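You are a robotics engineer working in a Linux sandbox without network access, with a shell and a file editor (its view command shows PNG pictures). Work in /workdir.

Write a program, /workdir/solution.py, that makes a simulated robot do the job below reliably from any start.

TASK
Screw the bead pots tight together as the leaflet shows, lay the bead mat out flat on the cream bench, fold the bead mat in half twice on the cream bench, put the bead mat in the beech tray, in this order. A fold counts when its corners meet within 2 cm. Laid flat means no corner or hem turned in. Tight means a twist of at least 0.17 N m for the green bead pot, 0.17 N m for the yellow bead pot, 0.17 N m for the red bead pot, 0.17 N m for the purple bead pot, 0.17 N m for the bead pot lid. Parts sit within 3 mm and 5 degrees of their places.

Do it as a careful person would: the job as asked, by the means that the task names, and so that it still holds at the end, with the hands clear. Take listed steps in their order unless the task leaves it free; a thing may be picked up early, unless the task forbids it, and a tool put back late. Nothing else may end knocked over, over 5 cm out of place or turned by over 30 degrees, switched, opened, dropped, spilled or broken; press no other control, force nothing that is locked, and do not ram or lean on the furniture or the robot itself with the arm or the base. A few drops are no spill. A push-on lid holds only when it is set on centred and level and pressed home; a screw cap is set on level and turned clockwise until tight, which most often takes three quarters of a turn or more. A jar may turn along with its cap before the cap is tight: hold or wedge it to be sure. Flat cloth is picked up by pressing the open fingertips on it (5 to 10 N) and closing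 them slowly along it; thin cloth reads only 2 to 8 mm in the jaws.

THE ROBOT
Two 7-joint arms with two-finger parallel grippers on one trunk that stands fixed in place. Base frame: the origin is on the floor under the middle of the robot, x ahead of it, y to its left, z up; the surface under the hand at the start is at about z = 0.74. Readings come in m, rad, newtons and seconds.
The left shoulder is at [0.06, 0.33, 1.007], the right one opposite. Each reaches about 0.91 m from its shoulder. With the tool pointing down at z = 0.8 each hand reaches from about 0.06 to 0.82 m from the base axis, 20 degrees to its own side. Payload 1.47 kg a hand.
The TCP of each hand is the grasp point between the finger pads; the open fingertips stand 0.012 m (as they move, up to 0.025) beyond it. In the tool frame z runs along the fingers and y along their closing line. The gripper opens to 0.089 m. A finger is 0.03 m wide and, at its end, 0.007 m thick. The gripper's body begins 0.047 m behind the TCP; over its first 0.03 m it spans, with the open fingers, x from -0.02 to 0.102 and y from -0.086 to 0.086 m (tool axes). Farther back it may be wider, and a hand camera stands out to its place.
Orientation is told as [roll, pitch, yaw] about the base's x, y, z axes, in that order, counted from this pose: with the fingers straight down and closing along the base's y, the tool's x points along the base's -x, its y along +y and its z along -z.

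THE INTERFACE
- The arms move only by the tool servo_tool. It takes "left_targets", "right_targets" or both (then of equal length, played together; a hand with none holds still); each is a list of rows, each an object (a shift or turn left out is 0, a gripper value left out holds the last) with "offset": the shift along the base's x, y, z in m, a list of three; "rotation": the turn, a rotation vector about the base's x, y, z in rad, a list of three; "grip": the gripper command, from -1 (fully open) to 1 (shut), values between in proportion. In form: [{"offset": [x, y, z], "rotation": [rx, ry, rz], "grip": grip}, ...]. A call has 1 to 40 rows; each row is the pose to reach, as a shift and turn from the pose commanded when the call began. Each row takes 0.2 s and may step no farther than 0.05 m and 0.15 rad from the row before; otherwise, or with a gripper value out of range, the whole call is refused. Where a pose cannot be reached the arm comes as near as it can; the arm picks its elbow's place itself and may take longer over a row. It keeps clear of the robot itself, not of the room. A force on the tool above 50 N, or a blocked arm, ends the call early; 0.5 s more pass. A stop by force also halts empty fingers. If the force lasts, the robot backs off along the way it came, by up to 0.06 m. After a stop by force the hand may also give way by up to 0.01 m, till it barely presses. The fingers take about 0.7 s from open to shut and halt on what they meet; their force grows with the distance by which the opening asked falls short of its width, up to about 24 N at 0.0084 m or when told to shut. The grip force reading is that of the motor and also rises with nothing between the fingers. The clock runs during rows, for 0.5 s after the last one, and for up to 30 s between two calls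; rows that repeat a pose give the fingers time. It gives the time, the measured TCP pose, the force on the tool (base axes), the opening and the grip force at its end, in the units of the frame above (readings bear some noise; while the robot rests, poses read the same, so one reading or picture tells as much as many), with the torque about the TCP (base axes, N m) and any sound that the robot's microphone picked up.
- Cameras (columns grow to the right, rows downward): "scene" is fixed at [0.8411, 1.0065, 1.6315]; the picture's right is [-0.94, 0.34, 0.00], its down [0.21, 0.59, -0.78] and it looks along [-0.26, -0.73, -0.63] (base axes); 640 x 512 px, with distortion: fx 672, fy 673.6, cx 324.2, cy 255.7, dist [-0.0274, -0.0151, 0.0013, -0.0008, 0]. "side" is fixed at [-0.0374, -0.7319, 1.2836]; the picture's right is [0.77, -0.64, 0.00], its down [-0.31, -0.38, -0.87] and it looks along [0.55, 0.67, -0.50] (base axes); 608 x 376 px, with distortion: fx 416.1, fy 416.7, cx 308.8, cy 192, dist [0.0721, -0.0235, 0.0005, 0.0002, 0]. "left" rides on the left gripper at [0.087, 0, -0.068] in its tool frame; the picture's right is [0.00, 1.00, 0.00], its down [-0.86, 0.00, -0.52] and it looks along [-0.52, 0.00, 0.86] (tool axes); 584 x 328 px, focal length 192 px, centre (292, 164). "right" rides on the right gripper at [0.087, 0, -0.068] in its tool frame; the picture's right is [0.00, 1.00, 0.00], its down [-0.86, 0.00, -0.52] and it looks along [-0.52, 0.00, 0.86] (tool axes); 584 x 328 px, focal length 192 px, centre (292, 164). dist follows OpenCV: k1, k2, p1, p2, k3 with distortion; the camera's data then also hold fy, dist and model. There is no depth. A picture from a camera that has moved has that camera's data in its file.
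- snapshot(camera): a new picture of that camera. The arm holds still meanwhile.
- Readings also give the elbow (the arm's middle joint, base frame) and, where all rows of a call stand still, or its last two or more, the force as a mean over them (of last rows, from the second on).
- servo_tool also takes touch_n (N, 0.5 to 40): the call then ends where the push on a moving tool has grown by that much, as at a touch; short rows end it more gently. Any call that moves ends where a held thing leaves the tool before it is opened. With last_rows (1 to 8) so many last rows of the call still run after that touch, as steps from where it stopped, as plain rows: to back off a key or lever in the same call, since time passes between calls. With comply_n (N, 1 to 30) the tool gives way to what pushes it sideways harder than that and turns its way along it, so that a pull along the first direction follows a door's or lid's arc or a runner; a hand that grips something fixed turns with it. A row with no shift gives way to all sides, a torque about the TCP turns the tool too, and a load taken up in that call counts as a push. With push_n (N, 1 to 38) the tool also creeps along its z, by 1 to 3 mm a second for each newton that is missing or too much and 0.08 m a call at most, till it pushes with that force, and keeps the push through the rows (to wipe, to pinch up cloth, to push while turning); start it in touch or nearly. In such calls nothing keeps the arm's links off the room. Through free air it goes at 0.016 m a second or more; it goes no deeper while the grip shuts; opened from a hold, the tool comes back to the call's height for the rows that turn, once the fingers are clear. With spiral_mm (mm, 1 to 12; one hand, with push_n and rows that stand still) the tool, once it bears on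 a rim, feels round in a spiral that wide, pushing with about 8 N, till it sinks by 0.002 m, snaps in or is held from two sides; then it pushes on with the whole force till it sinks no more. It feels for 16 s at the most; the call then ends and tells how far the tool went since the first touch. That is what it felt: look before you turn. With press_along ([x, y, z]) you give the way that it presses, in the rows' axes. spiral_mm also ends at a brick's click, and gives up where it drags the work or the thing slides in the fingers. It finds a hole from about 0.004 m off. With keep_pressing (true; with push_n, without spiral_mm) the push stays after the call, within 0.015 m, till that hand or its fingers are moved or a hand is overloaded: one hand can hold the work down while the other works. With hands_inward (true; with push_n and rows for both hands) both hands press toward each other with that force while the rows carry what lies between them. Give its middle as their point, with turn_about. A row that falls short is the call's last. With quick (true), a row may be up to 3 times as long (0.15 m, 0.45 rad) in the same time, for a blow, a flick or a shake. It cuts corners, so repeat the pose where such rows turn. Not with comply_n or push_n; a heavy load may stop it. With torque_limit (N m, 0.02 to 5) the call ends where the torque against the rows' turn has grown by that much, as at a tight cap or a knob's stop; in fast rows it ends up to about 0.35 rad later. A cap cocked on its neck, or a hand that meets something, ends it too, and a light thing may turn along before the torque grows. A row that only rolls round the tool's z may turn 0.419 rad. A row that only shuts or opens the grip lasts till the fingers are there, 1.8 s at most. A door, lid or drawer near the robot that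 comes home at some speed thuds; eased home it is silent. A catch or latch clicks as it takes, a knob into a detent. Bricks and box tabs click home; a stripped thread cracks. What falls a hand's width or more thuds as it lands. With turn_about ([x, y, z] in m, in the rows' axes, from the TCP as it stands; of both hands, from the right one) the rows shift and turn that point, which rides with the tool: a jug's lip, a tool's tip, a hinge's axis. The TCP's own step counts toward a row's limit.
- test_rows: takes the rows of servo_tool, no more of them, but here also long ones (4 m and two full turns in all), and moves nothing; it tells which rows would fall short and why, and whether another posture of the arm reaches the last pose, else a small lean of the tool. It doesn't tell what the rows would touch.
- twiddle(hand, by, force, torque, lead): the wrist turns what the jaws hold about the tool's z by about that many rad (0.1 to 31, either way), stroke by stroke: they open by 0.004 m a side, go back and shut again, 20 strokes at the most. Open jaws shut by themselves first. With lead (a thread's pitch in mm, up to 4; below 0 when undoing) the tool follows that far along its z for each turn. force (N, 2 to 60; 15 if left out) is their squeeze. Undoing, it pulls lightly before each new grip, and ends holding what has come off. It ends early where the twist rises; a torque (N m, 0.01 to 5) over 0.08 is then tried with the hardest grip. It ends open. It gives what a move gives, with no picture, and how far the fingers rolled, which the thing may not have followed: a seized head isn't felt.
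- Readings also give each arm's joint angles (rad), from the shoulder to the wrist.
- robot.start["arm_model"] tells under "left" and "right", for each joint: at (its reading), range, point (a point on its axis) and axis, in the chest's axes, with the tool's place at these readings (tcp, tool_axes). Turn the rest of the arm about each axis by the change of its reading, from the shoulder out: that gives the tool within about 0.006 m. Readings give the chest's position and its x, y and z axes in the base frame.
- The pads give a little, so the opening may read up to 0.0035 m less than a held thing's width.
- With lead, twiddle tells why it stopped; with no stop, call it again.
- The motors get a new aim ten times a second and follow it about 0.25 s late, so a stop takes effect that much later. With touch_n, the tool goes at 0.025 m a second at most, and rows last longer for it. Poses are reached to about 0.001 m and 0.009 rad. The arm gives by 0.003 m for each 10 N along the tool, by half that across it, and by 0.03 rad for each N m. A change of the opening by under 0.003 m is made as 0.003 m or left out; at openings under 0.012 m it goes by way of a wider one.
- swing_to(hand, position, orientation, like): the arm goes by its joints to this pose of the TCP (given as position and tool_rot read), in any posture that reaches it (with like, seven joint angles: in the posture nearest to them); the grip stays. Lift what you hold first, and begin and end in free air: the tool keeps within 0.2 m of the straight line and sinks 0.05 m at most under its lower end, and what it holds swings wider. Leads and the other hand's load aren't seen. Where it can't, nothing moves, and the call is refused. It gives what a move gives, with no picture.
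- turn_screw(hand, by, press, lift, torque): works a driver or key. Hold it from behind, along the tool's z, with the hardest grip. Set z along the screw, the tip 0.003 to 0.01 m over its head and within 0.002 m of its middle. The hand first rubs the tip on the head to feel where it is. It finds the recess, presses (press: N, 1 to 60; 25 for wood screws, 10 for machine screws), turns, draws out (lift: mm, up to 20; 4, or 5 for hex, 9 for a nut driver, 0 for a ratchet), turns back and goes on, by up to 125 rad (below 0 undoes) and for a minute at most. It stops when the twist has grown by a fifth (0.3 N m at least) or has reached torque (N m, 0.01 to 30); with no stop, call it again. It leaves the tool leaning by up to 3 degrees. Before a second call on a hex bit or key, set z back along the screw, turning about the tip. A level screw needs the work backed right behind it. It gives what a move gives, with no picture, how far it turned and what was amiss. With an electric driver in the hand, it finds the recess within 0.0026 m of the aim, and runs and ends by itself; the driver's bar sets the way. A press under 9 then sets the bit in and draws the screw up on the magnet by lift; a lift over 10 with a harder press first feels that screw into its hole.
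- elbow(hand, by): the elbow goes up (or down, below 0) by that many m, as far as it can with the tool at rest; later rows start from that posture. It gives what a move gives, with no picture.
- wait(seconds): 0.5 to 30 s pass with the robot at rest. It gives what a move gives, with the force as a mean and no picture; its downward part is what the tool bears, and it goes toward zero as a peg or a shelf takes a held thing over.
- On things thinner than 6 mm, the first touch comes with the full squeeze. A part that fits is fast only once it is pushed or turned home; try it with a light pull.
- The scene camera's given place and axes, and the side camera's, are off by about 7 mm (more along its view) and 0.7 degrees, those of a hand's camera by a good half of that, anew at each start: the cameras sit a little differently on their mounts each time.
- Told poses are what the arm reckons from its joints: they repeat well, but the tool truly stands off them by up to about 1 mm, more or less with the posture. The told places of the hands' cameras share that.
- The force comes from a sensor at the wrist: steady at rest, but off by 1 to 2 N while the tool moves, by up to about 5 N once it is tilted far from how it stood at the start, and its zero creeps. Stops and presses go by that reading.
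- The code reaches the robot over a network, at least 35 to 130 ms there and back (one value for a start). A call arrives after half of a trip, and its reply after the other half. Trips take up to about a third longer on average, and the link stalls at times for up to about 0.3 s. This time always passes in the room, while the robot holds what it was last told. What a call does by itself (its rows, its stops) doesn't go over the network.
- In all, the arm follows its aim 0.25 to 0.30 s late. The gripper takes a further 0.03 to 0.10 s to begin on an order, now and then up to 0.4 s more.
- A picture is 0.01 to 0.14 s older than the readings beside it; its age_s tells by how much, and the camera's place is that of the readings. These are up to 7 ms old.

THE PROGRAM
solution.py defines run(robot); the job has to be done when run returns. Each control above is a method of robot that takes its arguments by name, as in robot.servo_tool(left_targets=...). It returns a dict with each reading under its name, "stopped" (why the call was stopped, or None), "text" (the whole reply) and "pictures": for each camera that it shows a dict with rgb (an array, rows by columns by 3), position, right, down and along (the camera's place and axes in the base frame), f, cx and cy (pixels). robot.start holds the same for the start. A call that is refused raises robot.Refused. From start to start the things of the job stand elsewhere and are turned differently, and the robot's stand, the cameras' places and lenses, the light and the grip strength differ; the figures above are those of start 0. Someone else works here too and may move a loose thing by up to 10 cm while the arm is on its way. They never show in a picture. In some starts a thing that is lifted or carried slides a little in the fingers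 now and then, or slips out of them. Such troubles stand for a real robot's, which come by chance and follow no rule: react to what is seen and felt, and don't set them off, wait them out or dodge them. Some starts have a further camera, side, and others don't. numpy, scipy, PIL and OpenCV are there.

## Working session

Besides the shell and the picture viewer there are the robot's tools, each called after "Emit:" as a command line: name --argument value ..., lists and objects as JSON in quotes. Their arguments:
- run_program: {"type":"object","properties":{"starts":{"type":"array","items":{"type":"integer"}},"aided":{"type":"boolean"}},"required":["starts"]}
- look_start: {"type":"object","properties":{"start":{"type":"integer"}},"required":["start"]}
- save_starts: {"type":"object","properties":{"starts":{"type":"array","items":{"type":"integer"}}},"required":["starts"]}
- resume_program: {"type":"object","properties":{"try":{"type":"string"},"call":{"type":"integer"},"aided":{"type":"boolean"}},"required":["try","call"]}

Start 0 reads:
time_s: 0.0
left_position: [0.4428, 0.2237, 0.9882]
left_tool_rot: [0.0, 0.0, -0.002]
left_ft_force: [0.0, 0.0, 0.0]
left_ft_torque: [0.0, 0.0, 0.0]
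left_opening: 0.0888
left_finger_force: 0.1
left_joint angles: [1.333, -0.456, -0.925, 2.229, -0.382, 1.223, -2.545]
left_elbow: [0.077, 0.4369, 1.2842]
right_position: [0.438, -0.1492, 0.9929]
right_tool_rot: [0.0, 0.0, -0.001]
right_ft_force: [0.0, 0.0, 0.0]
right_ft_torque: [0.0, 0.0, 0.0]
right_opening: 0.0888
right_finger_force: 0.1
right_joint angles: [1.166, -0.237, -0.663, 2.161, -0.157, 1.175, -2.564]
right_elbow: [0.0781, -0.369, 1.301]
chest position: [0.0001, 0.0003, 1.0072]
chest axes: [[1.0, -0.0004, 0.0], [0.0004, 1.0, 0.0], [0.0, 0.0, 1.0]]
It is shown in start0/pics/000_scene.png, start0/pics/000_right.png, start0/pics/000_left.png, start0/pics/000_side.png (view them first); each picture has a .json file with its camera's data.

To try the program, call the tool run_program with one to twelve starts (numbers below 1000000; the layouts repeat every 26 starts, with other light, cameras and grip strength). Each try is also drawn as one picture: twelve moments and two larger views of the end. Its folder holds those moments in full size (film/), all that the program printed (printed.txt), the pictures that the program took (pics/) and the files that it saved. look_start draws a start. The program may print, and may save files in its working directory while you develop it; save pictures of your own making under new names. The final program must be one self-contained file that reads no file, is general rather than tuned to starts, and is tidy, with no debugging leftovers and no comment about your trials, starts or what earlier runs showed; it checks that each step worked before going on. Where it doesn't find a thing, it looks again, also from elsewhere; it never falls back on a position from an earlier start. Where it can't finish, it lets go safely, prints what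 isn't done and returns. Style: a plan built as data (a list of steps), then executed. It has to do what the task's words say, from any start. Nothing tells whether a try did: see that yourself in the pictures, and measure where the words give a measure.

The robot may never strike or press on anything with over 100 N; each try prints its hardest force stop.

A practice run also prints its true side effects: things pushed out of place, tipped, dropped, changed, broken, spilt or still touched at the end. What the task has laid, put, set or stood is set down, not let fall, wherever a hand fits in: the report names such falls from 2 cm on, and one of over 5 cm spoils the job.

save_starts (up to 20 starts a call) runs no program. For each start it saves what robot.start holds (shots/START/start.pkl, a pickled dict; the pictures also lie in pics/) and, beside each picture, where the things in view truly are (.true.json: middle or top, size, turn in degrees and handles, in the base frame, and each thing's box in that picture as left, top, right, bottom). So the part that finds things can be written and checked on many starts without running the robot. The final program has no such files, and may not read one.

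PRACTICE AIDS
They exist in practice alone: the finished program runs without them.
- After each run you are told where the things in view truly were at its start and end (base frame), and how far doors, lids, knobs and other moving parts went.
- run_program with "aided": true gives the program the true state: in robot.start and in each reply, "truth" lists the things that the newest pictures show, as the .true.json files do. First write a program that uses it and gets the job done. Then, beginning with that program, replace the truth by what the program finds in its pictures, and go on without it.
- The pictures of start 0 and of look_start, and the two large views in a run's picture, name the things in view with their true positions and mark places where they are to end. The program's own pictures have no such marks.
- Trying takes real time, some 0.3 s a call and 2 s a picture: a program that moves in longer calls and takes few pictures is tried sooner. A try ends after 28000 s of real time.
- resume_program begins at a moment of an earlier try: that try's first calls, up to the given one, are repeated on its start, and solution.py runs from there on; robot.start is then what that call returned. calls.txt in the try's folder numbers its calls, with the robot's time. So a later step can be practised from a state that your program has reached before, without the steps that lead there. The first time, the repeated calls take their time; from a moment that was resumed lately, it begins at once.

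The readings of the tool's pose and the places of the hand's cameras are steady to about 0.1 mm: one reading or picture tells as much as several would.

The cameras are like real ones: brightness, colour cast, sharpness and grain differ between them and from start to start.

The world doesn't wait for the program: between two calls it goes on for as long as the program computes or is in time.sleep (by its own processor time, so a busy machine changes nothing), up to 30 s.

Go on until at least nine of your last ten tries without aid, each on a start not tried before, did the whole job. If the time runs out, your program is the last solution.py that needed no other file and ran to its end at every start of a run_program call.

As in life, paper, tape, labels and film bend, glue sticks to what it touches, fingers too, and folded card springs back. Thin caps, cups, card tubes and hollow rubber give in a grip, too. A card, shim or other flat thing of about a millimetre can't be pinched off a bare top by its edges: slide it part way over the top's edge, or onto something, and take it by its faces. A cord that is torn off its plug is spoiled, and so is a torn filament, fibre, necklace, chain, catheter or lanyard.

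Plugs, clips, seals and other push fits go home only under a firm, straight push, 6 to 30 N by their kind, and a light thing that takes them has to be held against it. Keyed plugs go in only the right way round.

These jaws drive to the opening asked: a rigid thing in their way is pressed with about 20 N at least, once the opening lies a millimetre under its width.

```bash
cd /workdir; ls -laR . | head -60; nproc; free -g; python3 -V; pip list 2>/dev/null
```

```text
.:
total 16
drwxr-xr-x  4 agent agent 4096 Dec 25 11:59 .
drwxr-xr-x 22 root  root  4096 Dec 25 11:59 ..
drwxr-xr-x  2 agent agent 4096 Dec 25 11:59 pics
drwxr-xr-x  3 agent agent 4096 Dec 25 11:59 start0

./pics:
total 8
drwxr-xr-x 2 agent agent 4096 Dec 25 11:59 .
drwxr-xr-x 4 agent agent 4096 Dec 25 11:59 ..

./start0:
total 12
drwxr-xr-x 3 agent agent 4096 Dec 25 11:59 .
drwxr-xr-x 4 agent agent 4096 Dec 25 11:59 ..
drwxr-xr-x 2 agent agent 4096 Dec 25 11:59 pics

./start0/pics:
total 1360
drwxr-xr-x 2 agent agent   4096 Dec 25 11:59 .
drwxr-xr-x 3 agent agent   4096 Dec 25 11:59 ..
-rw-r--r-- 1 agent agent    193 Jan  1  1970 000_left.json
-rw-r--r-- 1 agent agent 275035 Jan  1  1970 000_left.png
-rw-r--r-- 1 agent agent    193 Jan  1  1970 000_right.json
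-rw-r--r-- 1 agent agent 250517 Jan  1  1970 000_right.png
-rw-r--r-- 1 agent agent    277 Jan  1  1970 000_scene.json
-rw-r--r-- 1 agent agent 490783 Jan  1  1970 000_scene.png
-rw-r--r-- 1 agent agent    276 Jan  1  1970 000_side.json
-rw-r--r-- 1 agent agent 342560 Jan  1  1970 000_side.png
2
               total        used        free      shared  buff/cache   available
Mem:               3           0           3           0           0           3
Swap:              0           0           0
Python 3.13.15
```

View /workdir/start0/pics/000_scene.png

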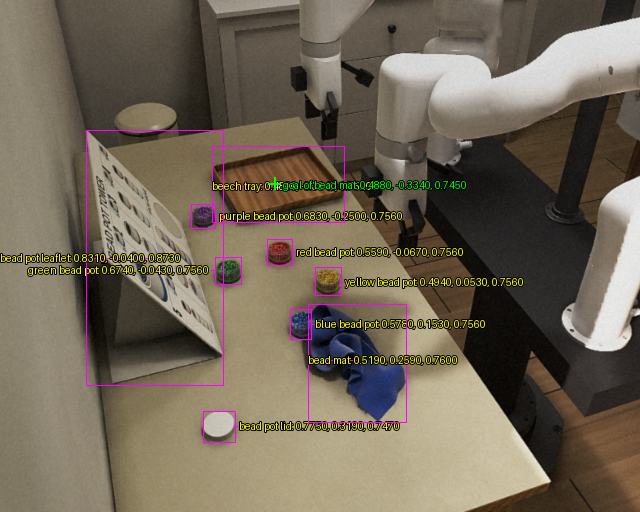

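View /workdir/start0/pics/000_right.png

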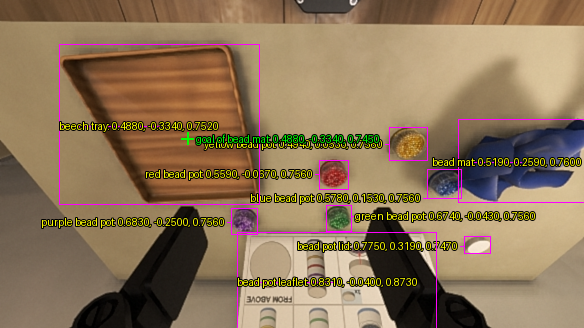

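View /workdir/start0/pics/000_left.png

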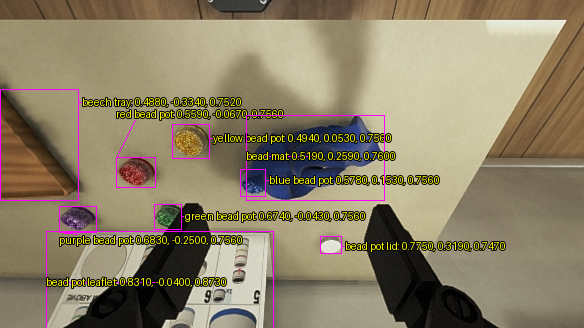

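View /workdir/start0/pics/000_side.png

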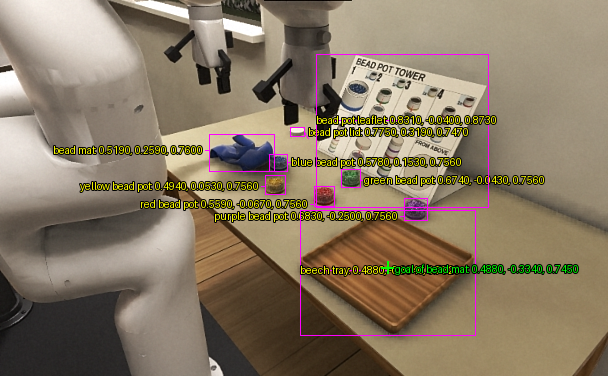

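Emit:
save_starts --starts '[0,1,2,3,4,5,6,7,8,9,10,11,12,13,14,15,16,17,18,19]'

```text
shots/0: start.pkl, pics/000_scene.true.json, pics/000_right.true.json, pics/000_left.true.json, pics/000_side.true.json
shots/1: start.pkl, pics/000_scene.true.json, pics/000_right.true.json, pics/000_left.true.json, pics/000_side.true.json
shots/2: start.pkl, pics/000_scene.true.json, pics/000_right.true.json, pics/000_left.true.json, pics/000_side.true.json
shots/3: start.pkl, pics/000_scene.true.json, pics/000_right.true.json, pics/000_left.true.json, pics/000_side.true.json
shots/4: start.pkl, pics/000_scene.true.json, pics/000_right.true.json, pics/000_left.true.json, pics/000_side.true.json
shots/5: start.pkl, pics/000_scene.true.json, pics/000_right.true.json, pics/000_left.true.json, pics/000_side.true.json
shots/6: start.pkl, pics/000_scene.true.json, pics/000_right.true.json, pics/000_left.true.json, pics/000_side.true.json
shots/7: start.pkl, pics/000_scene.true.json, pics/000_right.true.json, pics/000_left.true.json, pics/000_side.true.json
shots/8: start.pkl, pics/000_scene.true.json, pics/000_right.true.json, pics/000_left.true.json, pics/000_side.true.json
shots/9: start.pkl, pics/000_scene.true.json, pics/000_right.true.json, pics/000_left.true.json, pics/000_side.true.json
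shots/10: start.pkl, pics/000_scene.true.json, pics/000_right.true.json, pics/000_left.true.json, pics/000_side.true.json
shots/11: start.pkl, pics/000_scene.true.json, pics/000_right.true.json, pics/000_left.true.json, pics/000_side.true.json
shots/12: start.pkl, pics/000_scene.true.json, pics/000_right.true.json, pics/000_left.true.json, pics/000_side.true.json
shots/13: start.pkl, pics/000_scene.true.json, pics/000_right.true.json, pics/000_left.true.json, pics/000_side.true.json
shots/14: start.pkl, pics/000_scene.true.json, pics/000_right.true.json, pics/000_left.true.json, pics/000_side.true.json
shots/15: start.pkl, pics/000_scene.true.json, pics/000_right.true.json, pics/000_left.true.json, pics/000_side.true.json
shots/16: start.pkl, pics/000_scene.true.json, pics/000_right.true.json, pics/000_left.true.json, pics/000_side.true.json
shots/17: start.pkl, pics/000_scene.true.json, pics/000_right.true.json, pics/000_left.true.json, pics/000_side.true.json
shots/18: start.pkl, pics/000_scene.true.json, pics/000_right.true.json, pics/000_left.true.json, pics/000_side.true.json
shots/19: start.pkl, pics/000_scene.true.json, pics/000_right.true.json, pics/000_left.true.json, pics/000_side.true.json
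```

```bash
cd /workdir; cat start0/pics/*.json; python3 -c "
import numpy, scipy, PIL, cv2
print(numpy.__version__, scipy.__version__, PIL.__version__, cv2.__version__)"; python3 -c "import matplotlib" ; python3 -c "import skimage"; python3 -c "import sklearn"; python3 -c "import torch"; python3 -c "import mujoco"; which gcc g++; df -h /workdir
```

```text
{"position": [0.3552, 0.2234, 1.0554], "right": [0.0001, 1.0, 0.0], "down": [0.8571, -0.0001, 0.5151], "along": [0.5151, -0.0001, -0.8571], "f": 192.0, "cx": 292.0, "cy": 164.0, "age_s": 0.106}{"position": [0.3518, -0.149, 1.0604], "right": [0.0004, 1.0, 0.0008], "down": [0.857, -0.0007, 0.5155], "along": [0.5155, 0.0005, -0.857], "f": 192.0, "cx": 292.0, "cy": 164.0, "age_s": 0.075}{"position": [0.8411, 1.0065, 1.6315], "right": [-0.9416, 0.3367, 0.0], "down": [0.211, 0.5901, -0.7793], "along": [-0.2624, -0.7338, -0.6266], "f": 672.0, "cx": 324.2, "cy": 255.7, "fy": 673.6, "dist": [-0.0274, -0.0151, 0.0013, -0.0008, 0], "model": "radial", "age_s": 0.085}{"position": [-0.0374, -0.7319, 1.2836], "right": [0.7725, -0.635, 0.0], "down": [-0.3148, -0.383, -0.8684], "along": [0.5514, 0.6709, -0.4958], "f": 416.1, "cx": 308.8, "cy": 192.0, "fy": 416.7, "dist": [0.0721, -0.0235, 0.0005, 0.0002, 0], "model": "radial", "age_s": 0.096}2.3.5 1.16.1 12.3.0 4.12.0
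Filesystem      Size  Used Avail Use% Mounted on
/dev/vda        252G  1.4G   80G   2% /Traceback (most recent call last):
  File "<string>", line 1, in <module>
    import matplotlib
ModuleNotFoundError: No module named 'matplotlib'
Traceback (most recent call last):
  File "<string>", line 1, in <module>
    import skimage
ModuleNotFoundError: No module named 'skimage'
Traceback (most recent call last):
  File "<string>", line 1, in <module>
    import sklearn
ModuleNotFoundError: No module named 'sklearn'
Traceback (most recent call last):
  File "<string>", line 1, in <module>
    import torch
ModuleNotFoundError: No module named 'torch'
which: no gcc in (/usr/local/sbin:/usr/local/bin:/usr/sbin:/usr/bin:/sbin:/bin)
which: no g++ in (/usr/local/sbin:/usr/local/bin:/usr/sbin:/usr/bin:/sbin:/bin)
```

Emit:
save_starts --starts '[20,21,22,23,24,25,26,27,28,29,30,31,32,33,34,35,36,37,38,39]'

```text
shots/20: start.pkl, pics/000_scene.true.json, pics/000_right.true.json, pics/000_left.true.json, pics/000_side.true.json
shots/21: start.pkl, pics/000_scene.true.json, pics/000_right.true.json, pics/000_left.true.json, pics/000_side.true.json
shots/22: start.pkl, pics/000_scene.true.json, pics/000_right.true.json, pics/000_left.true.json, pics/000_side.true.json
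shots/23: start.pkl, pics/000_scene.true.json, pics/000_right.true.json, pics/000_left.true.json, pics/000_side.true.json
shots/24: start.pkl, pics/000_scene.true.json, pics/000_right.true.json, pics/000_left.true.json, pics/000_side.true.json
shots/25: start.pkl, pics/000_scene.true.json, pics/000_right.true.json, pics/000_left.true.json, pics/000_side.true.json
shots/26: start.pkl, pics/000_scene.true.json, pics/000_right.true.json, pics/000_left.true.json, pics/000_side.true.json
shots/27: start.pkl, pics/000_scene.true.json, pics/000_right.true.json, pics/000_left.true.json, pics/000_side.true.json
shots/28: start.pkl, pics/000_scene.true.json, pics/000_right.true.json, pics/000_left.true.json, pics/000_side.true.json
shots/29: start.pkl, pics/000_scene.true.json, pics/000_right.true.json, pics/000_left.true.json, pics/000_side.true.json
shots/30: start.pkl, pics/000_scene.true.json, pics/000_right.true.json, pics/000_left.true.json, pics/000_side.true.json
shots/31: start.pkl, pics/000_scene.true.json, pics/000_right.true.json, pics/000_left.true.json, pics/000_side.true.json
shots/32: start.pkl, pics/000_scene.true.json, pics/000_right.true.json, pics/000_left.true.json, pics/000_side.true.json
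shots/33: start.pkl, pics/000_scene.true.json, pics/000_right.true.json, pics/000_left.true.json, pics/000_side.true.json
shots/34: start.pkl, pics/000_scene.true.json, pics/000_right.true.json, pics/000_left.true.json, pics/000_side.true.json
shots/35: start.pkl, pics/000_scene.true.json, pics/000_right.true.json, pics/000_left.true.json, pics/000_side.true.json
shots/36: start.pkl, pics/000_scene.true.json, pics/000_right.true.json, pics/000_left.true.json, pics/000_side.true.json
shots/37: start.pkl, pics/000_scene.true.json, pics/000_right.true.json, pics/000_left.true.json, pics/000_side.true.json
shots/38: start.pkl, pics/000_scene.true.json, pics/000_right.true.json, pics/000_left.true.json, pics/000_side.true.json
shots/39: start.pkl, pics/000_scene.true.json, pics/000_right.true.json, pics/000_left.true.json, pics/000_side.true.json
```

```bash
cd /workdir; ls -la shots/0 shots/0/pics; cat shots/0/pics/000_scene.true.json; python3 -c "
import pickle
s=pickle.load(open('shots/0/start.pkl','rb'))
for k,v in s.items():
    if k=='pictures':
        for c,p in v.items(): print(c,{a:(b if a!='rgb' else b.shape) for a,b in p.items()})
    else: print(k,repr(v))
"
```

```text
shots/0:
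total 2772
drwxr-xr-x  3 agent agent    4096 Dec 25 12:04 .
drwxr-xr-x 42 agent agent    4096 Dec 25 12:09 ..
drwxr-xr-x  2 agent agent    4096 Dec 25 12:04 pics
-rw-r--r--  1 agent agent 2823427 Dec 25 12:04 start.pkl

shots/0/pics:
total 1380
drwxr-xr-x 2 agent agent   4096 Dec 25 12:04 .
drwxr-xr-x 3 agent agent   4096 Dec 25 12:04 ..
-rw-r--r-- 1 agent agent    193 Jan  1  1970 000_left.json
-rw-r--r-- 1 agent agent 270821 Jan  1  1970 000_left.png
-rw-r--r-- 1 agent agent   1910 Jan  1  1970 000_left.true.json
-rw-r--r-- 1 agent agent    193 Jan  1  1970 000_right.json
-rw-r--r-- 1 agent agent 243064 Jan  1  1970 000_right.png
-rw-r--r-- 1 agent agent   1915 Jan  1  1970 000_right.true.json
-rw-r--r-- 1 agent agent    277 Jan  1  1970 000_scene.json
-rw-r--r-- 1 agent agent 504176 Jan  1  1970 000_scene.png
-rw-r--r-- 1 agent agent   1916 Jan  1  1970 000_scene.true.json
-rw-r--r-- 1 agent agent    276 Jan  1  1970 000_side.json
-rw-r--r-- 1 agent agent 340382 Jan  1  1970 000_side.png
-rw-r--r-- 1 agent agent   1916 Jan  1  1970 000_side.true.json
{"time_s": 0.0, "things": [{"name": "blue bead pot", "centre": [0.578, 0.153, 0.756], "size": [0.05, 0.05, 0.031], "yaw": 87.0, "tilt": 0, "foot_top_z": [0.74, 0.771], "box": [290, 309, 311, 339]}, {"name": "green bead pot", "centre": [0.674, -0.043, 0.756], "size": [0.05, 0.05, 0.031], "yaw": 127.0, "tilt": 0, "foot_top_z": [0.74, 0.771], "box": [215, 257, 241, 284]}, {"name": "yellow bead pot", "centre": [0.494, 0.053, 0.756], "size": [0.05, 0.05, 0.031], "yaw": -48.0, "tilt": 0, "foot_top_z": [0.74, 0.771], "box": [315, 267, 341, 295]}, {"name": "red bead pot", "centre": [0.559, -0.067, 0.756], "size": [0.05, 0.05, 0.031], "yaw": -78.0, "tilt": 0, "foot_top_z": [0.74, 0.771], "box": [267, 239, 292, 265]}, {"name": "purple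 bead pot", "centre": [0.683, -0.25, 0.756], "size": [0.05, 0.05, 0.031], "yaw": 137.0, "tilt": 0, "foot_top_z": [0.74, 0.771], "box": [191, 204, 215, 228]}, {"name": "bead pot lid", "centre": [0.775, 0.319, 0.747], "size": [0.05, 0.05, 0.013], "yaw": 41.0, "tilt": 0, "foot_top_z": [0.74, 0.753], "box": [203, 411, 235, 442]}, {"name": "bead mat", "centre": [0.519, 0.259, 0.76], "corners": [[0.531, 0.153, 0.782], [0.58, 0.183, 0.789], [0.529, 0.393, 0.741], [0.452, 0.329, 0.742]], "top_z": 0.805, "own_corners": [[0.529, 0.393, 0.741], [0.552, 0.29, 0.741], [0.532, 0.222, 0.785], [0.523, 0.31, 0.795]], "lies_open": 0.25, "box": [308, 304, 406, 422]}, {"name": "cream bench", "top": [0.637, -0.04, 0.74], "size": [1.22, 0.6], "yaw": -90.0}, {"name": "beech tray", "top": [0.488, -0.334, 0.745], "size": [0.22, 0.25], "yaw": -86.0}, {"name": "beech tray", "centre": [0.488, -0.334, 0.752], "size": [0.23, 0.26, 0.025], "yaw": -86.0, "tilt": 0, "foot_top_z": [0.74, 0.765], "box": [212, 146, 344, 222]}, {"name": "bead pot leaflet", "centre": [0.831, -0.04, 0.873], "size": [0.42, 0.193, 0.265], "yaw": -90.0, "tilt": 0, "foot_top_z": [0.74, 1.005], "box": [86, 130, 223, 385]}]}stopped None
text 'time_s: 0.0\nleft_position: [0.4428, 0.2237, 0.9882]\nleft_tool_rot: [0.0, 0.0, -0.002]\nleft_ft_force: [0.0, 0.0, 0.0]\nleft_ft_torque: [0.0, 0.0, 0.0]\nleft_opening: 0.0888\nleft_finger_force: 0.1\nleft_joint angles: [1.333, -0.456, -0.925, 2.229, -0.382, 1.223, -2.545]\nleft_elbow: [0.077, 0.4369, 1.2842]\nright_position: [0.438, -0.1492, 0.9929]\nright_tool_rot: [0.0, 0.0, -0.001]\nright_ft_force: [0.0, 0.0, 0.0]\nright_ft_torque: [0.0, 0.0, 0.0]\nright_opening: 0.0888\nright_finger_force: 0.1\nright_joint angles: [1.166, -0.237, -0.663, 2.161, -0.157, 1.175, -2.564]\nright_elbow: [0.0781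, -0.369, 1.301]\nchest position: [0.0001, 0.0003, 1.0072]\nchest axes: [[1.0, -0.0004, 0.0], [0.0004, 1.0, 0.0], [0.0, 0.0, 1.0]]'
time_s 0.0
left_position [0.4428, 0.2237, 0.9882]
left_tool_rot [0.0, 0.0, -0.002]
left_ft_force [0.0, 0.0, 0.0]
left_ft_torque [0.0, 0.0, 0.0]
left_opening 0.0888
left_finger_force 0.1
left_joint angles [1.333, -0.456, -0.925, 2.229, -0.382, 1.223, -2.545]
left_elbow [0.077, 0.4369, 1.2842]
right_position [0.438, -0.1492, 0.9929]
right_tool_rot [0.0, 0.0, -0.001]
right_ft_force [0.0, 0.0, 0.0]
right_ft_torque [0.0, 0.0, 0.0]
right_opening 0.0888
right_finger_force 0.1
right_joint angles [1.166, -0.237, -0.663, 2.161, -0.157, 1.175, -2.564]
right_elbow [0.0781, -0.369, 1.301]
chest position [0.0001, 0.0003, 1.0072]
chest axes [[1.0, -0.0004, 0.0], [0.0004, 1.0, 0.0], [0.0, 0.0, 1.0]]
scene {'position': array([0.8411, 1.0065, 1.6315]), 'right': array([-0.9416,  0.3367,  0.    ]), 'down': array([ 0.211 ,  0.5901, -0.7793]), 'along': array([-0.2624, -0.7338, -0.6266]), 'f': 672.0, 'cx': 324.2, 'cy': 255.7, 'fy': 673.6, 'dist': array([-0.0274, -0.0151,  0.0013, -0.0008,  0.    ]), 'model': 'radial', 'age_s': 0.085, 'rgb': (512, 640, 3)}
right {'position': array([ 0.3518, -0.149 ,  1.0604]), 'right': array([4.e-04, 1.e+00, 8.e-04]), 'down': array([ 8.570e-01, -7.000e-04,  5.155e-01]), 'along': array([ 5.155e-01,  5.000e-04, -8.570e-01]), 'f': 192.0, 'cx': 292.0, 'cy': 164.0, 'age_s': 0.075, 'rgb': (328, 584, 3)}
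left {'position': array([0.3552, 0.2234, 1.0554]), 'right': array([1.e-04, 1.e+00, 0.e+00]), 'down': array([ 8.571e-01, -1.000e-04,  5.151e-01]), 'along': array([ 5.151e-01, -1.000e-04, -8.571e-01]), 'f': 192.0, 'cx': 292.0, 'cy': 164.0, 'age_s': 0.106, 'rgb': (328, 584, 3)}
side {'position': array([-0.0374, -0.7319,  1.2836]), 'right': array([ 0.7725, -0.635 ,  0.    ]), 'down': array([-0.3148, -0.383 , -0.8684]), 'along': array([ 0.5514,  0.6709, -0.4958]), 'f': 416.1, 'cx': 308.8, 'cy': 192.0, 'fy': 416.7, 'dist': array([ 0.0721, -0.0235,  0.0005,  0.0002,  0.    ]), 'model': 'radial', 'age_s': 0.096, 'rgb': (376, 608, 3)}
arm_model {'left': {'at': [1.33343, -0.45518, -0.92485, 2.22966, -0.3824, 1.22382, -2.54504], 'range': [[-3.05433, 3.05433], [-2.02458, 2.05949], [-3.05433, 3.05433], [-0.05236, 3.15905], [-3.05433, 3.05433], [-1.65806, 3.10669], [-3.05433, 3.05433]], 'point': [[0.06, 0.33, 0.0], [0.06, 0.33, 0.0], [0.0297, 0.4552, 0.2632], [0.0771, 0.4375, 0.2771], [0.3799, 0.2666, 0.228], [0.3799, 0.2666, 0.228], [0.4427, 0.2238, 0.131]], 'axis': [[0.0, 0.0, -1.0], [0.972, 0.2352, 0.0], [0.1034, -0.4273, -0.8982], [0.4165, 0.8386, -0.351], [-0.7775, 0.5287, 0.3406], [0.5622, 0.827, -0.0003], [0.0005, -0.0001, 1.0]], 'slides': [False, False, False, False, False, False, False], 'tcp': [0.4427, 0.2238, -0.0188], 'tool_axes': [[-1.0, 0.0005, 0.0005], [0.0005, 1.0, 0.0001], [-0.0005, 0.0001, -1.0]]}, 'right': {'at': [1.16623, -0.23789, -0.66357, 2.16072, -0.15778, 1.17391, -2.56337], 'range': [[-3.05433, 3.05433], [-2.02458, 2.05949], [-3.05433, 3.05433], [-0.05236, 3.15905], [-3.05433, 3.05433], [-1.65806, 3.10669], [-3.05433, 3.05433]], 'point': [[0.06, -0.33, 0.0], [0.06, -0.33, 0.0], [0.0328, -0.3935, 0.2848], [0.0784, -0.3692, 0.2945], [0.3744, -0.1907, 0.2327], [0.3744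, -0.1907, 0.2327], [0.4381, -0.1492, 0.1357]], 'axis': [[0.0, 0.0, 1.0], [-0.9193, 0.3936, 0.0], [-0.0927, -0.2166, 0.9718], [-0.4885, 0.8604, 0.1451], [0.7725, 0.5038, -0.3864], [-0.5462, 0.8377, 0.0003], [-0.0001, 0.0003, -1.0]], 'slides': [False, False, False, False, False, False, False], 'tcp': [0.4381, -0.1492, -0.0141], 'tool_axes': [[-1.0, 0.0005, 0.0001], [0.0005, 1.0, 0.0003], [-0.0001, 0.0003, -1.0]]}}
```

```bash
cd /workdir; mkdir -p dev view; cat > dev/u.py <<'E'
import pickle, json, numpy as np, cv2, glob, os
def load(s): return pickle.load(open(f'/workdir/shots/{s}/start.pkl','rb'))
def truth(s):
    out={}
    for f in glob.glob(f'/workdir/shots/{s}/pics/*.true.json'):
        for t in json.load(open(f))['things']:
            n=t['name']+('/top' if 'top' in t else '')
            out.setdefault(n,t)
    return out
def save(name,rgb,scale=1):
    if scale!=1: rgb=cv2.resize(rgb,None,fx=scale,fy=scale,interpolation=cv2.INTER_CUBIC)
    cv2.imwrite('/workdir/view/'+name+'.png',rgb[...,::-1] if rgb.ndim==3 else rgb)
def sheet(ims,cols,labels=None):
    h=max(i.shape[0] for i in ims); w=max(i.shape[1] for i in ims)
    rows=(len(ims)+cols-1)//cols
    o=np.zeros((rows*h,cols*w,3),np.uint8)
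    for k,i in enumerate(ims):
        if i.ndim==2: i=np.dstack([i]*3)
        r,c=divmod(k,cols); o[r*h:r*h+i.shape[0],c*w:c*w+i.shape[1]]=i
        if labels is not None: cv2.putText(o,str(labels[k]),(c*w+4,r*h+16),0,0.55,(255,255,0),2)
    return o
E
cat > dev/a.py <<'E'
from u import *
for s in range(40):
    t=truth(s); S=load(s)
    print(s,list(S['pictures']),S['left_position'],S['right_position'],S['chest position'],S['pictures']['scene']['position'],S['pictures']['scene']['rgb'].shape,S['pictures']['left']['rgb'].shape,S['pictures']['left']['f'])
    if s<28:
      for n,v in t.items():
        print('    ',n,v.get('centre',v.get('top')),v.get('size'),v.get('yaw'),v.get('lies_open',''))
E
cd dev; python3 a.py | head -200
```

```text
0 ['scene', 'right', 'left', 'side'] [0.4428, 0.2237, 0.9882] [0.438, -0.1492, 0.9929] [0.0001, 0.0003, 1.0072] [0.8411 1.0065 1.6315] (512, 640, 3) (328, 584, 3) 192.0
     blue bead pot [0.578, 0.153, 0.756] [0.05, 0.05, 0.031] 87.0 
     green bead pot [0.674, -0.043, 0.756] [0.05, 0.05, 0.031] 127.0 
     yellow bead pot [0.494, 0.053, 0.756] [0.05, 0.05, 0.031] -48.0 
     red bead pot [0.559, -0.067, 0.756] [0.05, 0.05, 0.031] -78.0 
     purple bead pot [0.683, -0.25, 0.756] [0.05, 0.05, 0.031] 137.0 
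     bead pot lid [0.775, 0.319, 0.747] [0.05, 0.05, 0.013] 41.0 
     bead mat [0.519, 0.259, 0.76] None None 0.25
     cream bench/top [0.637, -0.04, 0.74] [1.22, 0.6] -90.0 
     beech tray/top [0.488, -0.334, 0.745] [0.22, 0.25] -86.0 
     beech tray [0.488, -0.334, 0.752] [0.23, 0.26, 0.025] -86.0 
     bead pot leaflet [0.831, -0.04, 0.873] [0.42, 0.193, 0.265] -90.0 
1 ['scene', 'right', 'left', 'side'] [0.4411, 0.14, 1.0638] [0.4758, -0.288, 0.9894] [-0.0001, -0.0001, 1.007] [0.7312 0.3845 1.6337] (512, 640, 3) (328, 584, 3) 192.0
     blue bead pot [0.68, 0.045, 0.756] [0.05, 0.05, 0.031] 33.0 
     green bead pot [0.55, -0.114, 0.756] [0.05, 0.05, 0.031] 75.0 
     yellow bead pot [0.698, -0.042, 0.756] [0.05, 0.05, 0.031] 26.0 
     red bead pot [0.708, -0.189, 0.756] [0.05, 0.05, 0.031] -26.0 
     purple bead pot [0.742, -0.351, 0.756] [0.05, 0.05, 0.031] -1.0 
     bead pot lid [0.685, 0.227, 0.747] [0.05, 0.05, 0.013] 114.0 
     bead mat [0.5, 0.12, 0.758] None None 0.28
     cream bench/top [0.687, -0.14, 0.74] [1.22, 0.6] -90.0 
     beech tray/top [0.556, -0.384, 0.745] [0.22, 0.25] -85.0 
     beech tray [0.556, -0.384, 0.752] [0.23, 0.26, 0.025] -85.0 
2 ['scene', 'right', 'left', 'side'] [0.44, 0.2488, 1.0907] [0.3714, -0.125, 1.0814] [0.0, 0.0, 1.0071] [ 0.1172 -0.6225  1.453 ] (512, 640, 3) (328, 584, 3) 192.0
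     blue bead pot [0.668, 0.109, 0.756] [0.05, 0.05, 0.031] 114.0 
     green bead pot [0.621, -0.128, 0.756] [0.05, 0.05, 0.031] 78.0 
     yellow bead pot [0.643, 0.021, 0.756] [0.05, 0.05, 0.031] -63.0 
     red bead pot [0.664, 0.211, 0.756] [0.05, 0.05, 0.031] -163.0 
     purple bead pot [0.708, -0.067, 0.756] [0.05, 0.05, 0.031] -142.0 
     bead pot lid [0.889, 0.181, 0.747] [0.05, 0.05, 0.013] 157.0 
     bead mat [0.476, 0.213, 0.756] None None 0.35
     cream bench/top [0.687, -0.09, 0.74] [1.22, 0.6] -90.0 
     beech tray/top [0.605, -0.342, 0.745] [0.22, 0.25] -82.0 
3 ['scene', 'right', 'left', 'side'] [0.4547, 0.0888, 0.9944] [0.4057, -0.2232, 1.0922] [0.0001, 0.0, 1.007] [ 0.1905 -1.0032  1.3805] (512, 640, 3) (328, 584, 3) 192.0
     blue bead pot [0.586, -0.075, 0.756] [0.05, 0.05, 0.031] -98.0 
     green bead pot [0.694, -0.182, 0.756] [0.05, 0.05, 0.031] -168.0 
     yellow bead pot [0.716, -0.08, 0.756] [0.05, 0.05, 0.031] 20.0 
     red bead pot [0.596, -0.255, 0.756] [0.05, 0.05, 0.031] -42.0 
     purple bead pot [0.69, -0.378, 0.756] [0.05, 0.05, 0.031] -164.0 
     bead pot lid [0.71, 0.155, 0.747] [0.05, 0.05, 0.013] -143.0 
     bead mat [0.479, 0.052, 0.755] None None 0.28
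     cream bench/top [0.687, -0.19, 0.74] [1.22, 0.6] -90.0 
     beech tray/top [0.642, -0.579, 0.745] [0.22, 0.25] -73.0 
4 ['scene', 'right', 'left', 'side'] [0.422, 0.1901, 1.0068] [0.4381, -0.1487, 1.0102] [-0.0001, 0.0001, 1.0071] [ 0.1592 -0.996   1.7708] (512, 640, 3) (328, 584, 3) 192.0
     blue bead pot [0.572, 0.007, 0.756] [0.05, 0.05, 0.031] 175.0 
     green bead pot [0.719, -0.16, 0.756] [0.05, 0.05, 0.031] -52.0 
     yellow bead pot [0.727, -0.063, 0.756] [0.05, 0.05, 0.031] -70.0 
     red bead pot [0.604, 0.11, 0.756] [0.05, 0.05, 0.031] 15.0 
     purple bead pot [0.552, -0.066, 0.756] [0.05, 0.05, 0.031] 10.0 
     bead pot lid [0.767, 0.317, 0.747] [0.05, 0.05, 0.013] 141.0 
     bead mat [0.5, 0.252, 0.756] None None 0.34
     cream bench/top [0.687, -0.04, 0.74] [1.22, 0.6] -90.0 
     beech tray/top [0.586, -0.394, 0.745] [0.22, 0.25] -72.0 
     beech tray [0.586, -0.394, 0.752] [0.23, 0.26, 0.025] -72.0 
5 ['scene', 'right', 'left', 'side'] [0.4216, 0.1921, 1.0829] [0.4255, -0.18, 1.0628] [0.0, 0.0, 1.0069] [ 0.0513 -0.7242  1.3943] (512, 640, 3) (328, 584, 3) 192.0
     blue bead pot [0.638, 0.153, 0.756] [0.05, 0.05, 0.031] -109.0 
     green bead pot [0.578, -0.086, 0.756] [0.05, 0.05, 0.031] -146.0 
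     yellow bead pot [0.689, 0.062, 0.756] [0.05, 0.05, 0.031] -84.0 
     red bead pot [0.68, -0.05, 0.756] [0.05, 0.05, 0.031] 56.0 
     purple bead pot [0.627, -0.207, 0.756] [0.05, 0.05, 0.031] 16.0 
     bead pot lid [0.676, 0.235, 0.747] [0.05, 0.05, 0.013] -96.0 
     bead mat [0.501, 0.263, 0.758] None None 0.24
     cream bench/top [0.687, -0.04, 0.74] [1.22, 0.6] -90.0 
     beech tray/top [0.54, -0.404, 0.745] [0.22, 0.25] -82.0 
     beech tray [0.54, -0.404, 0.752] [0.23, 0.26, 0.025] -82.0 
6 ['scene', 'right', 'left', 'side'] [0.441, 0.3003, 0.9985] [0.4941, -0.1016, 1.0462] [-0.0, -0.0002, 1.0069] [ 0.0185 -0.6918  1.4332] (512, 640, 3) (328, 584, 3) 192.0
     blue bead pot [0.617, 0.024, 0.756] [0.05, 0.05, 0.031] -98.0 
     green bead pot [0.53, -0.075, 0.756] [0.05, 0.05, 0.031] -45.0 
     yellow bead pot [0.623, 0.273, 0.756] [0.05, 0.05, 0.031] -58.0 
     red bead pot [0.6, 0.109, 0.756] [0.05, 0.05, 0.031] -76.0 
     purple bead pot [0.619, -0.123, 0.756] [0.05, 0.05, 0.031] -105.0 
     bead pot lid [0.51, 0.072, 0.747] [0.05, 0.05, 0.013] -37.0 
     bead mat [0.411, 0.301, 0.756] None None 0.28
     cream bench/top [0.587, -0.04, 0.74] [1.22, 0.6] -90.0 
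     beech tray/top [0.518, -0.37, 0.745] [0.22, 0.25] -101.0 
     bead pot leaflet [0.781, -0.04, 0.873] [0.42, 0.193, 0.265] -90.0 
     beech tray [0.518, -0.37, 0.752] [0.23, 0.26, 0.025] -101.0 
7 ['scene', 'right', 'left', 'side'] [0.3873, 0.0555, 1.0981] [0.3875, -0.2524, 1.0975] [0.0, -0.0, 1.0071] [ 0.1967 -0.885   1.5207] (512, 640, 3) (328, 584, 3) 192.0
     blue bead pot [0.53, -0.156, 0.756] [0.05, 0.05, 0.031] -96.0 
     green bead pot [0.562, -0.325, 0.756] [0.05, 0.05, 0.031] -161.0 
     yellow bead pot [0.413, -0.141, 0.756] [0.05, 0.05, 0.031] -90.0 
     red bead pot [0.503, 0.036, 0.756] [0.05, 0.05, 0.031] 82.0 
     purple bead pot [0.409, -0.246, 0.756] [0.05, 0.05, 0.031] -166.0 
     bead pot lid [0.516, 0.122, 0.747] [0.05, 0.05, 0.013] 47.0 
     bead mat [0.337, 0.106, 0.757] None None 0.3
     cream bench/top [0.537, -0.19, 0.74] [1.22, 0.6] -90.0 
     beech tray/top [0.437, -0.53, 0.745] [0.22, 0.25] -95.0 
     bead pot leaflet [0.728, -0.174, 0.873] [0.42, 0.193, 0.265] -89.0 
8 ['scene', 'right', 'left', 'side'] [0.4371, 0.1525, 1.0504] [0.4344, -0.1596, 1.0418] [-0.0001, 0.0, 1.007] [ 0.2435 -0.8737  1.4018] (512, 640, 3) (328, 584, 3) 192.0
     blue bead pot [0.589, -0.109, 0.756] [0.05, 0.05, 0.031] -90.0 
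     green bead pot [0.447, 0.023, 0.756] [0.05, 0.05, 0.031] 141.0 
     yellow bead pot [0.595, 0.112, 0.756] [0.05, 0.05, 0.031] 94.0 
     red bead pot [0.685, 0.299, 0.756] [0.05, 0.05, 0.031] -110.0 
     purple bead pot [0.6, -0.199, 0.756] [0.05, 0.05, 0.031] 6.0 
     bead pot lid [0.547, -0.022, 0.747] [0.05, 0.05, 0.013] 167.0 
     bead mat [0.498, 0.227, 0.758] None None 0.29
     cream bench/top [0.587, -0.04, 0.74] [1.22, 0.6] -90.0 
     beech tray/top [0.439, -0.409, 0.745] [0.22, 0.25] -82.0 
     beech tray [0.439, -0.409, 0.752] [0.23, 0.26, 0.025] -82.0 
     bead pot leaflet [0.781, -0.04, 0.873] [0.42, 0.193, 0.265] -90.0 
9 ['scene', 'right', 'left', 'side'] [0.4605, 0.0489, 0.9892] [0.3897, -0.3654, 1.0623] [0.0, -0.0001, 1.007] [-0.0575 -0.87    1.4422] (512, 640, 3) (328, 584, 3) 192.0
     blue bead pot [0.425, -0.175, 0.756] [0.05, 0.05, 0.031] 50.0 
     green bead pot [0.513, -0.192, 0.756] [0.05, 0.05, 0.031] 8.0 
     yellow bead pot [0.471, -0.054, 0.756] [0.05, 0.05, 0.031] -159.0 
     red bead pot [0.667, 0.096, 0.756] [0.05, 0.05, 0.031] 70.0 
     purple bead pot [0.432, -0.358, 0.756] [0.05, 0.05, 0.031] -14.0 
     bead pot lid [0.515, 0.062, 0.747] [0.05, 0.05, 0.013] -54.0 
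     bead mat [0.379, 0.092, 0.76] None None 0.25
     cream bench/top [0.537, -0.19, 0.74] [1.22, 0.6] -90.0 
     beech tray/top [0.432, -0.57, 0.745] [0.22, 0.25] -99.0 
     beech tray [0.432, -0.57, 0.752] [0.23, 0.26, 0.025] -99.0 
     bead pot leaflet [0.721, -0.222, 0.873] [0.42, 0.193, 0.265] -92.0 
10 ['scene', 'right', 'left', 'side'] [0.4326, 0.1639, 1.0088] [0.362, -0.1485, 1.0862] [0.0, -0.0001, 1.007] [ 0.5898 -0.8097  1.5533] (512, 640, 3) (328, 584, 3) 192.0
     blue bead pot [0.644, -0.106, 0.756] [0.05, 0.05, 0.031] -37.0 
     green bead pot [0.678, -0.223, 0.756] [0.05, 0.05, 0.031] 81.0 
     yellow bead pot [0.686, 0.257, 0.756] [0.05, 0.05, 0.031] 150.0 
     red bead pot [0.647, 0.007, 0.756] [0.05, 0.05, 0.031] 18.0 
     purple bead pot [0.516, -0.186, 0.756] [0.05, 0.05, 0.031] 60.0 
     bead pot lid [0.564, 0.093, 0.747] [0.05, 0.05, 0.013] -89.0 
     bead mat [0.418, 0.153, 0.76] None None 0.23
     cream bench/top [0.637, -0.09, 0.74] [1.22, 0.6] -90.0 
     beech tray/top [0.614, -0.438, 0.745] [0.22, 0.25] -84.0 
11 ['scene', 'right', 'left', 'side'] [0.4139, 0.2688, 1.0497] [0.4238, -0.1853, 1.0549] [-0.0001, 0.0001, 1.0072] [ 0.2578 -0.7678  1.4939] (512, 640, 3) (328, 584, 3) 192.0
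     blue bead pot [0.634, -0.041, 0.756] [0.05, 0.05, 0.031] 82.0 
     green bead pot [0.413, -0.046, 0.756] [0.05, 0.05, 0.031] -60.0 
     yellow bead pot [0.555, 0.132, 0.756] [0.05, 0.05, 0.031] -67.0 
     red bead pot [0.584, 0.042, 0.756] [0.05, 0.05, 0.031] 88.0 
     purple bead pot [0.526, -0.113, 0.756] [0.05, 0.05, 0.031] 71.0 
     bead pot lid [0.619, 0.237, 0.747] [0.05, 0.05, 0.013] -8.0 
     bead mat [0.47, 0.307, 0.758] None None 0.26
     cream bench/top [0.587, -0.04, 0.74] [1.22, 0.6] -90.0 
     beech tray/top [0.48, -0.381, 0.745] [0.22, 0.25] -86.0 
     beech tray [0.48, -0.381, 0.752] [0.23, 0.26, 0.025] -86.0 
     bead pot leaflet [0.781, -0.04, 0.873] [0.42, 0.193, 0.265] -90.0 
12 ['scene', 'right', 'left', 'side'] [0.5013, 0.234, 1.007] [0.4376, -0.1508, 1.0562] [0.0001, 0.0002, 1.0071] [ 0.303  -0.7346  1.5992] (512, 640, 3) (328, 584, 3) 192.0
     blue bead pot [0.65, 0.034, 0.756] [0.05, 0.05, 0.031] 87.0 
     green bead pot [0.614, -0.092, 0.756] [0.05, 0.05, 0.031] -127.0 
     yellow bead pot [0.699, 0.273, 0.756] [0.05, 0.05, 0.031] -32.0 
     red bead pot [0.618, 0.114, 0.756] [0.05, 0.05, 0.031] -32.0 
     purple bead pot [0.725, 0.039, 0.756] [0.05, 0.05, 0.031] -106.0 
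     bead pot lid [0.855, 0.272, 0.747] [0.05, 0.05, 0.013] -128.0 
     bead mat [0.482, 0.24, 0.757] None None 0.31
     cream bench/top [0.687, -0.04, 0.74] [1.22, 0.6] -90.0 
     beech tray/top [0.659, -0.433, 0.745] [0.22, 0.25] -76.0 
13 ['scene', 'right', 'left', 'side'] [0.4312, 0.1678, 1.0037] [0.4165, -0.2633, 1.0947] [-0.0, -0.0, 1.0071] [ 0.243  -0.8207  1.5338] (512, 640, 3) (328, 584, 3) 192.0
     blue bead pot [0.735, -0.088, 0.756] [0.05, 0.05, 0.031] 75.0 
     green bead pot [0.569, -0.136, 0.756] [0.05, 0.05, 0.031] -124.0 
     yellow bead pot [0.681, 0.145, 0.756] [0.05, 0.05, 0.031] -92.0 
     red bead pot [0.738, -0.28, 0.756] [0.05, 0.05, 0.031] 175.0 
     purple bead pot [0.599, -0.248, 0.756] [0.05, 0.05, 0.031] 120.0 
     bead pot lid [0.646, 0.037, 0.747] [0.05, 0.05, 0.013] 33.0 
     bead mat [0.51, 0.161, 0.758] None None 0.25
     cream bench/top [0.687, -0.14, 0.74] [1.22, 0.6] -90.0 
     beech tray/top [0.617, -0.514, 0.745] [0.22, 0.25] -94.0 
14 ['scene', 'right', 'left', 'side'] [0.4625, 0.3307, 0.9927] [0.3747, -0.1129, 1.0809] [-0.0001, -0.0002, 1.0069] [-0.0728  0.4656  1.4594] (512, 640, 3) (328, 584, 3) 192.0
     blue bead pot [0.624, 0.187, 0.756] [0.05, 0.05, 0.031] -100.0 
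     green bead pot [0.59, -0.027, 0.756] [0.05, 0.05, 0.031] -172.0 
     yellow bead pot [0.623, 0.06, 0.756] [0.05, 0.05, 0.031] 118.0 
     red bead pot [0.506, -0.078, 0.756] [0.05, 0.05, 0.031] 139.0 
     purple bead pot [0.627, -0.233, 0.756] [0.05, 0.05, 0.031] 87.0 
     bead pot lid [0.549, 0.292, 0.747] [0.05, 0.05, 0.013] 14.0 
     bead mat [0.428, 0.278, 0.759] None None 0.25
     cream bench/top [0.587, -0.04, 0.74] [1.22, 0.6] -90.0 
     beech tray/top [0.436, -0.366, 0.745] [0.22, 0.25] -85.0 
     beech tray [0.436, -0.366, 0.752] [0.23, 0.26, 0.025] -85.0 
15 ['scene', 'right', 'left', 'side'] [0.3712, 0.1244, 1.0811] [0.4484, -0.2313, 1.0876] [0.0, 0.0001, 1.007] [ 0.1349 -0.9704  1.4011] (512, 640, 3) (328, 584, 3) 192.0
     blue bead pot [0.542, -0.026, 0.756] [0.05, 0.05, 0.031] -179.0 
     green bead pot [0.636, -0.107, 0.756] [0.05, 0.05, 0.031] -73.0 
     yellow bead pot [0.798, 0.121, 0.756] [0.05, 0.05, 0.031] -145.0 
     red bead pot [0.654, -0.207, 0.756] [0.05, 0.05, 0.031] 9.0 
     purple bead pot [0.486, -0.163, 0.756] [0.05, 0.05, 0.031] 8.0 
     bead pot lid [0.634, 0.022, 0.747] [0.05, 0.05, 0.013] 30.0 
     bead mat [0.401, 0.074, 0.757] None None 0.26
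     cream bench/top [0.637, -0.19, 0.74] [1.22, 0.6] -90.0 
     beech tray/top [0.596, -0.551, 0.745] [0.22, 0.25] -111.0 
16 ['scene', 'right', 'left', 'side'] [0.4381, 0.149, 1.0409] [0.4073, -0.2201, 1.0916] [-0.0, 0.0, 1.0069] [ 0.0679 -0.8232  1.3825] (512, 640, 3) (328, 584, 3) 192.0
     blue bead pot [0.664, -0.137, 0.756] [0.05, 0.05, 0.031] 163.0 
     green bead pot [0.52, -0.099, 0.756] [0.05, 0.05, 0.031] -95.0 
     yellow bead pot [0.66, 0.162, 0.756] [0.05, 0.05, 0.031] -26.0 
     red bead pot [0.63, -0.049, 0.756] [0.05, 0.05, 0.031] 18.0 
     purple bead pot [0.538, -0.189, 0.756] [0.05, 0.05, 0.031] 140.0 
     bead pot lid [0.559, 0.27, 0.747] [0.05, 0.05, 0.013] -177.0 
     bead mat [0.424, 0.183, 0.758] None None 0.25
     cream bench/top [0.637, -0.09, 0.74] [1.22, 0.6] -90.0 
     beech tray/top [0.613, -0.479, 0.745] [0.22, 0.25] -93.0 
17 ['scene', 'right', 'left', 'side'] [0.4453, 0.1265, 1.0269] [0.4301, -0.1715, 1.0692] [0.0001, 0.0, 1.0069] [ 0.2155 -0.9477  1.4469] (512, 640, 3) (328, 584, 3) 192.0
     blue bead pot [0.623, 0.126, 0.756] [0.05, 0.05, 0.031] 9.0 
     green bead pot [0.586, -0.302, 0.756] [0.05, 0.05, 0.031] 84.0 
     yellow bead pot [0.566, -0.129, 0.756] [0.05, 0.05, 0.031] 167.0 
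     red bead pot [0.578, -0.002, 0.756] [0.05, 0.05, 0.031] -123.0 
     purple bead pot [0.546, -0.222, 0.756] [0.05, 0.05, 0.031] -15.0 
     bead pot lid [0.605, 0.204, 0.747] [0.05, 0.05, 0.013] -147.0 
     bead mat [0.41, 0.077, 0.756] None None 0.29
     cream bench/top [0.587, -0.14, 0.74] [1.22, 0.6] -90.0 
     beech tray/top [0.554, -0.531, 0.745] [0.22, 0.25] -96.0 
     bead pot leaflet [0.781, -0.14, 0.873] [0.42, 0.193, 0.265] -90.0 
18 ['scene', 'right', 'left', 'side'] [0.3929, 0.5326, 1.0216] [0.4607, 0.0467, 1.0223] [-0.0, -0.0, 1.0069] [-0.0403 -0.157   1.5909] (512, 640, 3) (328, 584, 3) 192.0
     blue bead pot [0.523, 0.714, 0.756] [0.05, 0.05, 0.031] -55.0 
     green bead pot [0.495, 0.56, 0.756] [0.05, 0.05, 0.031] -172.0 
     yellow bead pot [0.574, 0.608, 0.756] [0.05, 0.05, 0.031] 93.0 Traceback (most recent call last):
  File "/workdir/dev/a.py", line 4, in <module>
    print(s,list(S['pictures']),S['left_position'],S['right_position'],S['chest position'],S['pictures']['scene']['position'],S['pictures']['scene']['rgb'].shape,S['pictures']['left']['rgb'].shape,S['pictures']['left']['f'])
    ~~~~~^^^^^^^^^^^^^^^^^^^^^^^^^^^^^^^^^^^^^^^^^^^^^^^^^^^^^^^^^^^^^^^^^^^^^^^^^^^^^^^^^^^^^^^^^^^^^^^^^^^^^^^^^^^^^^^^^^^^^^^^^^^^^^^^^^^^^^^^^^^^^^^^^^^^^^^^^^^^^^^^^^^^^^^^^^^^^^^^^^^^^^^^^^^^^^^^^^^^^^^^^^^^^^^^^^^^^^^
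BrokenPipeError: [Errno 32] Broken pipe
```

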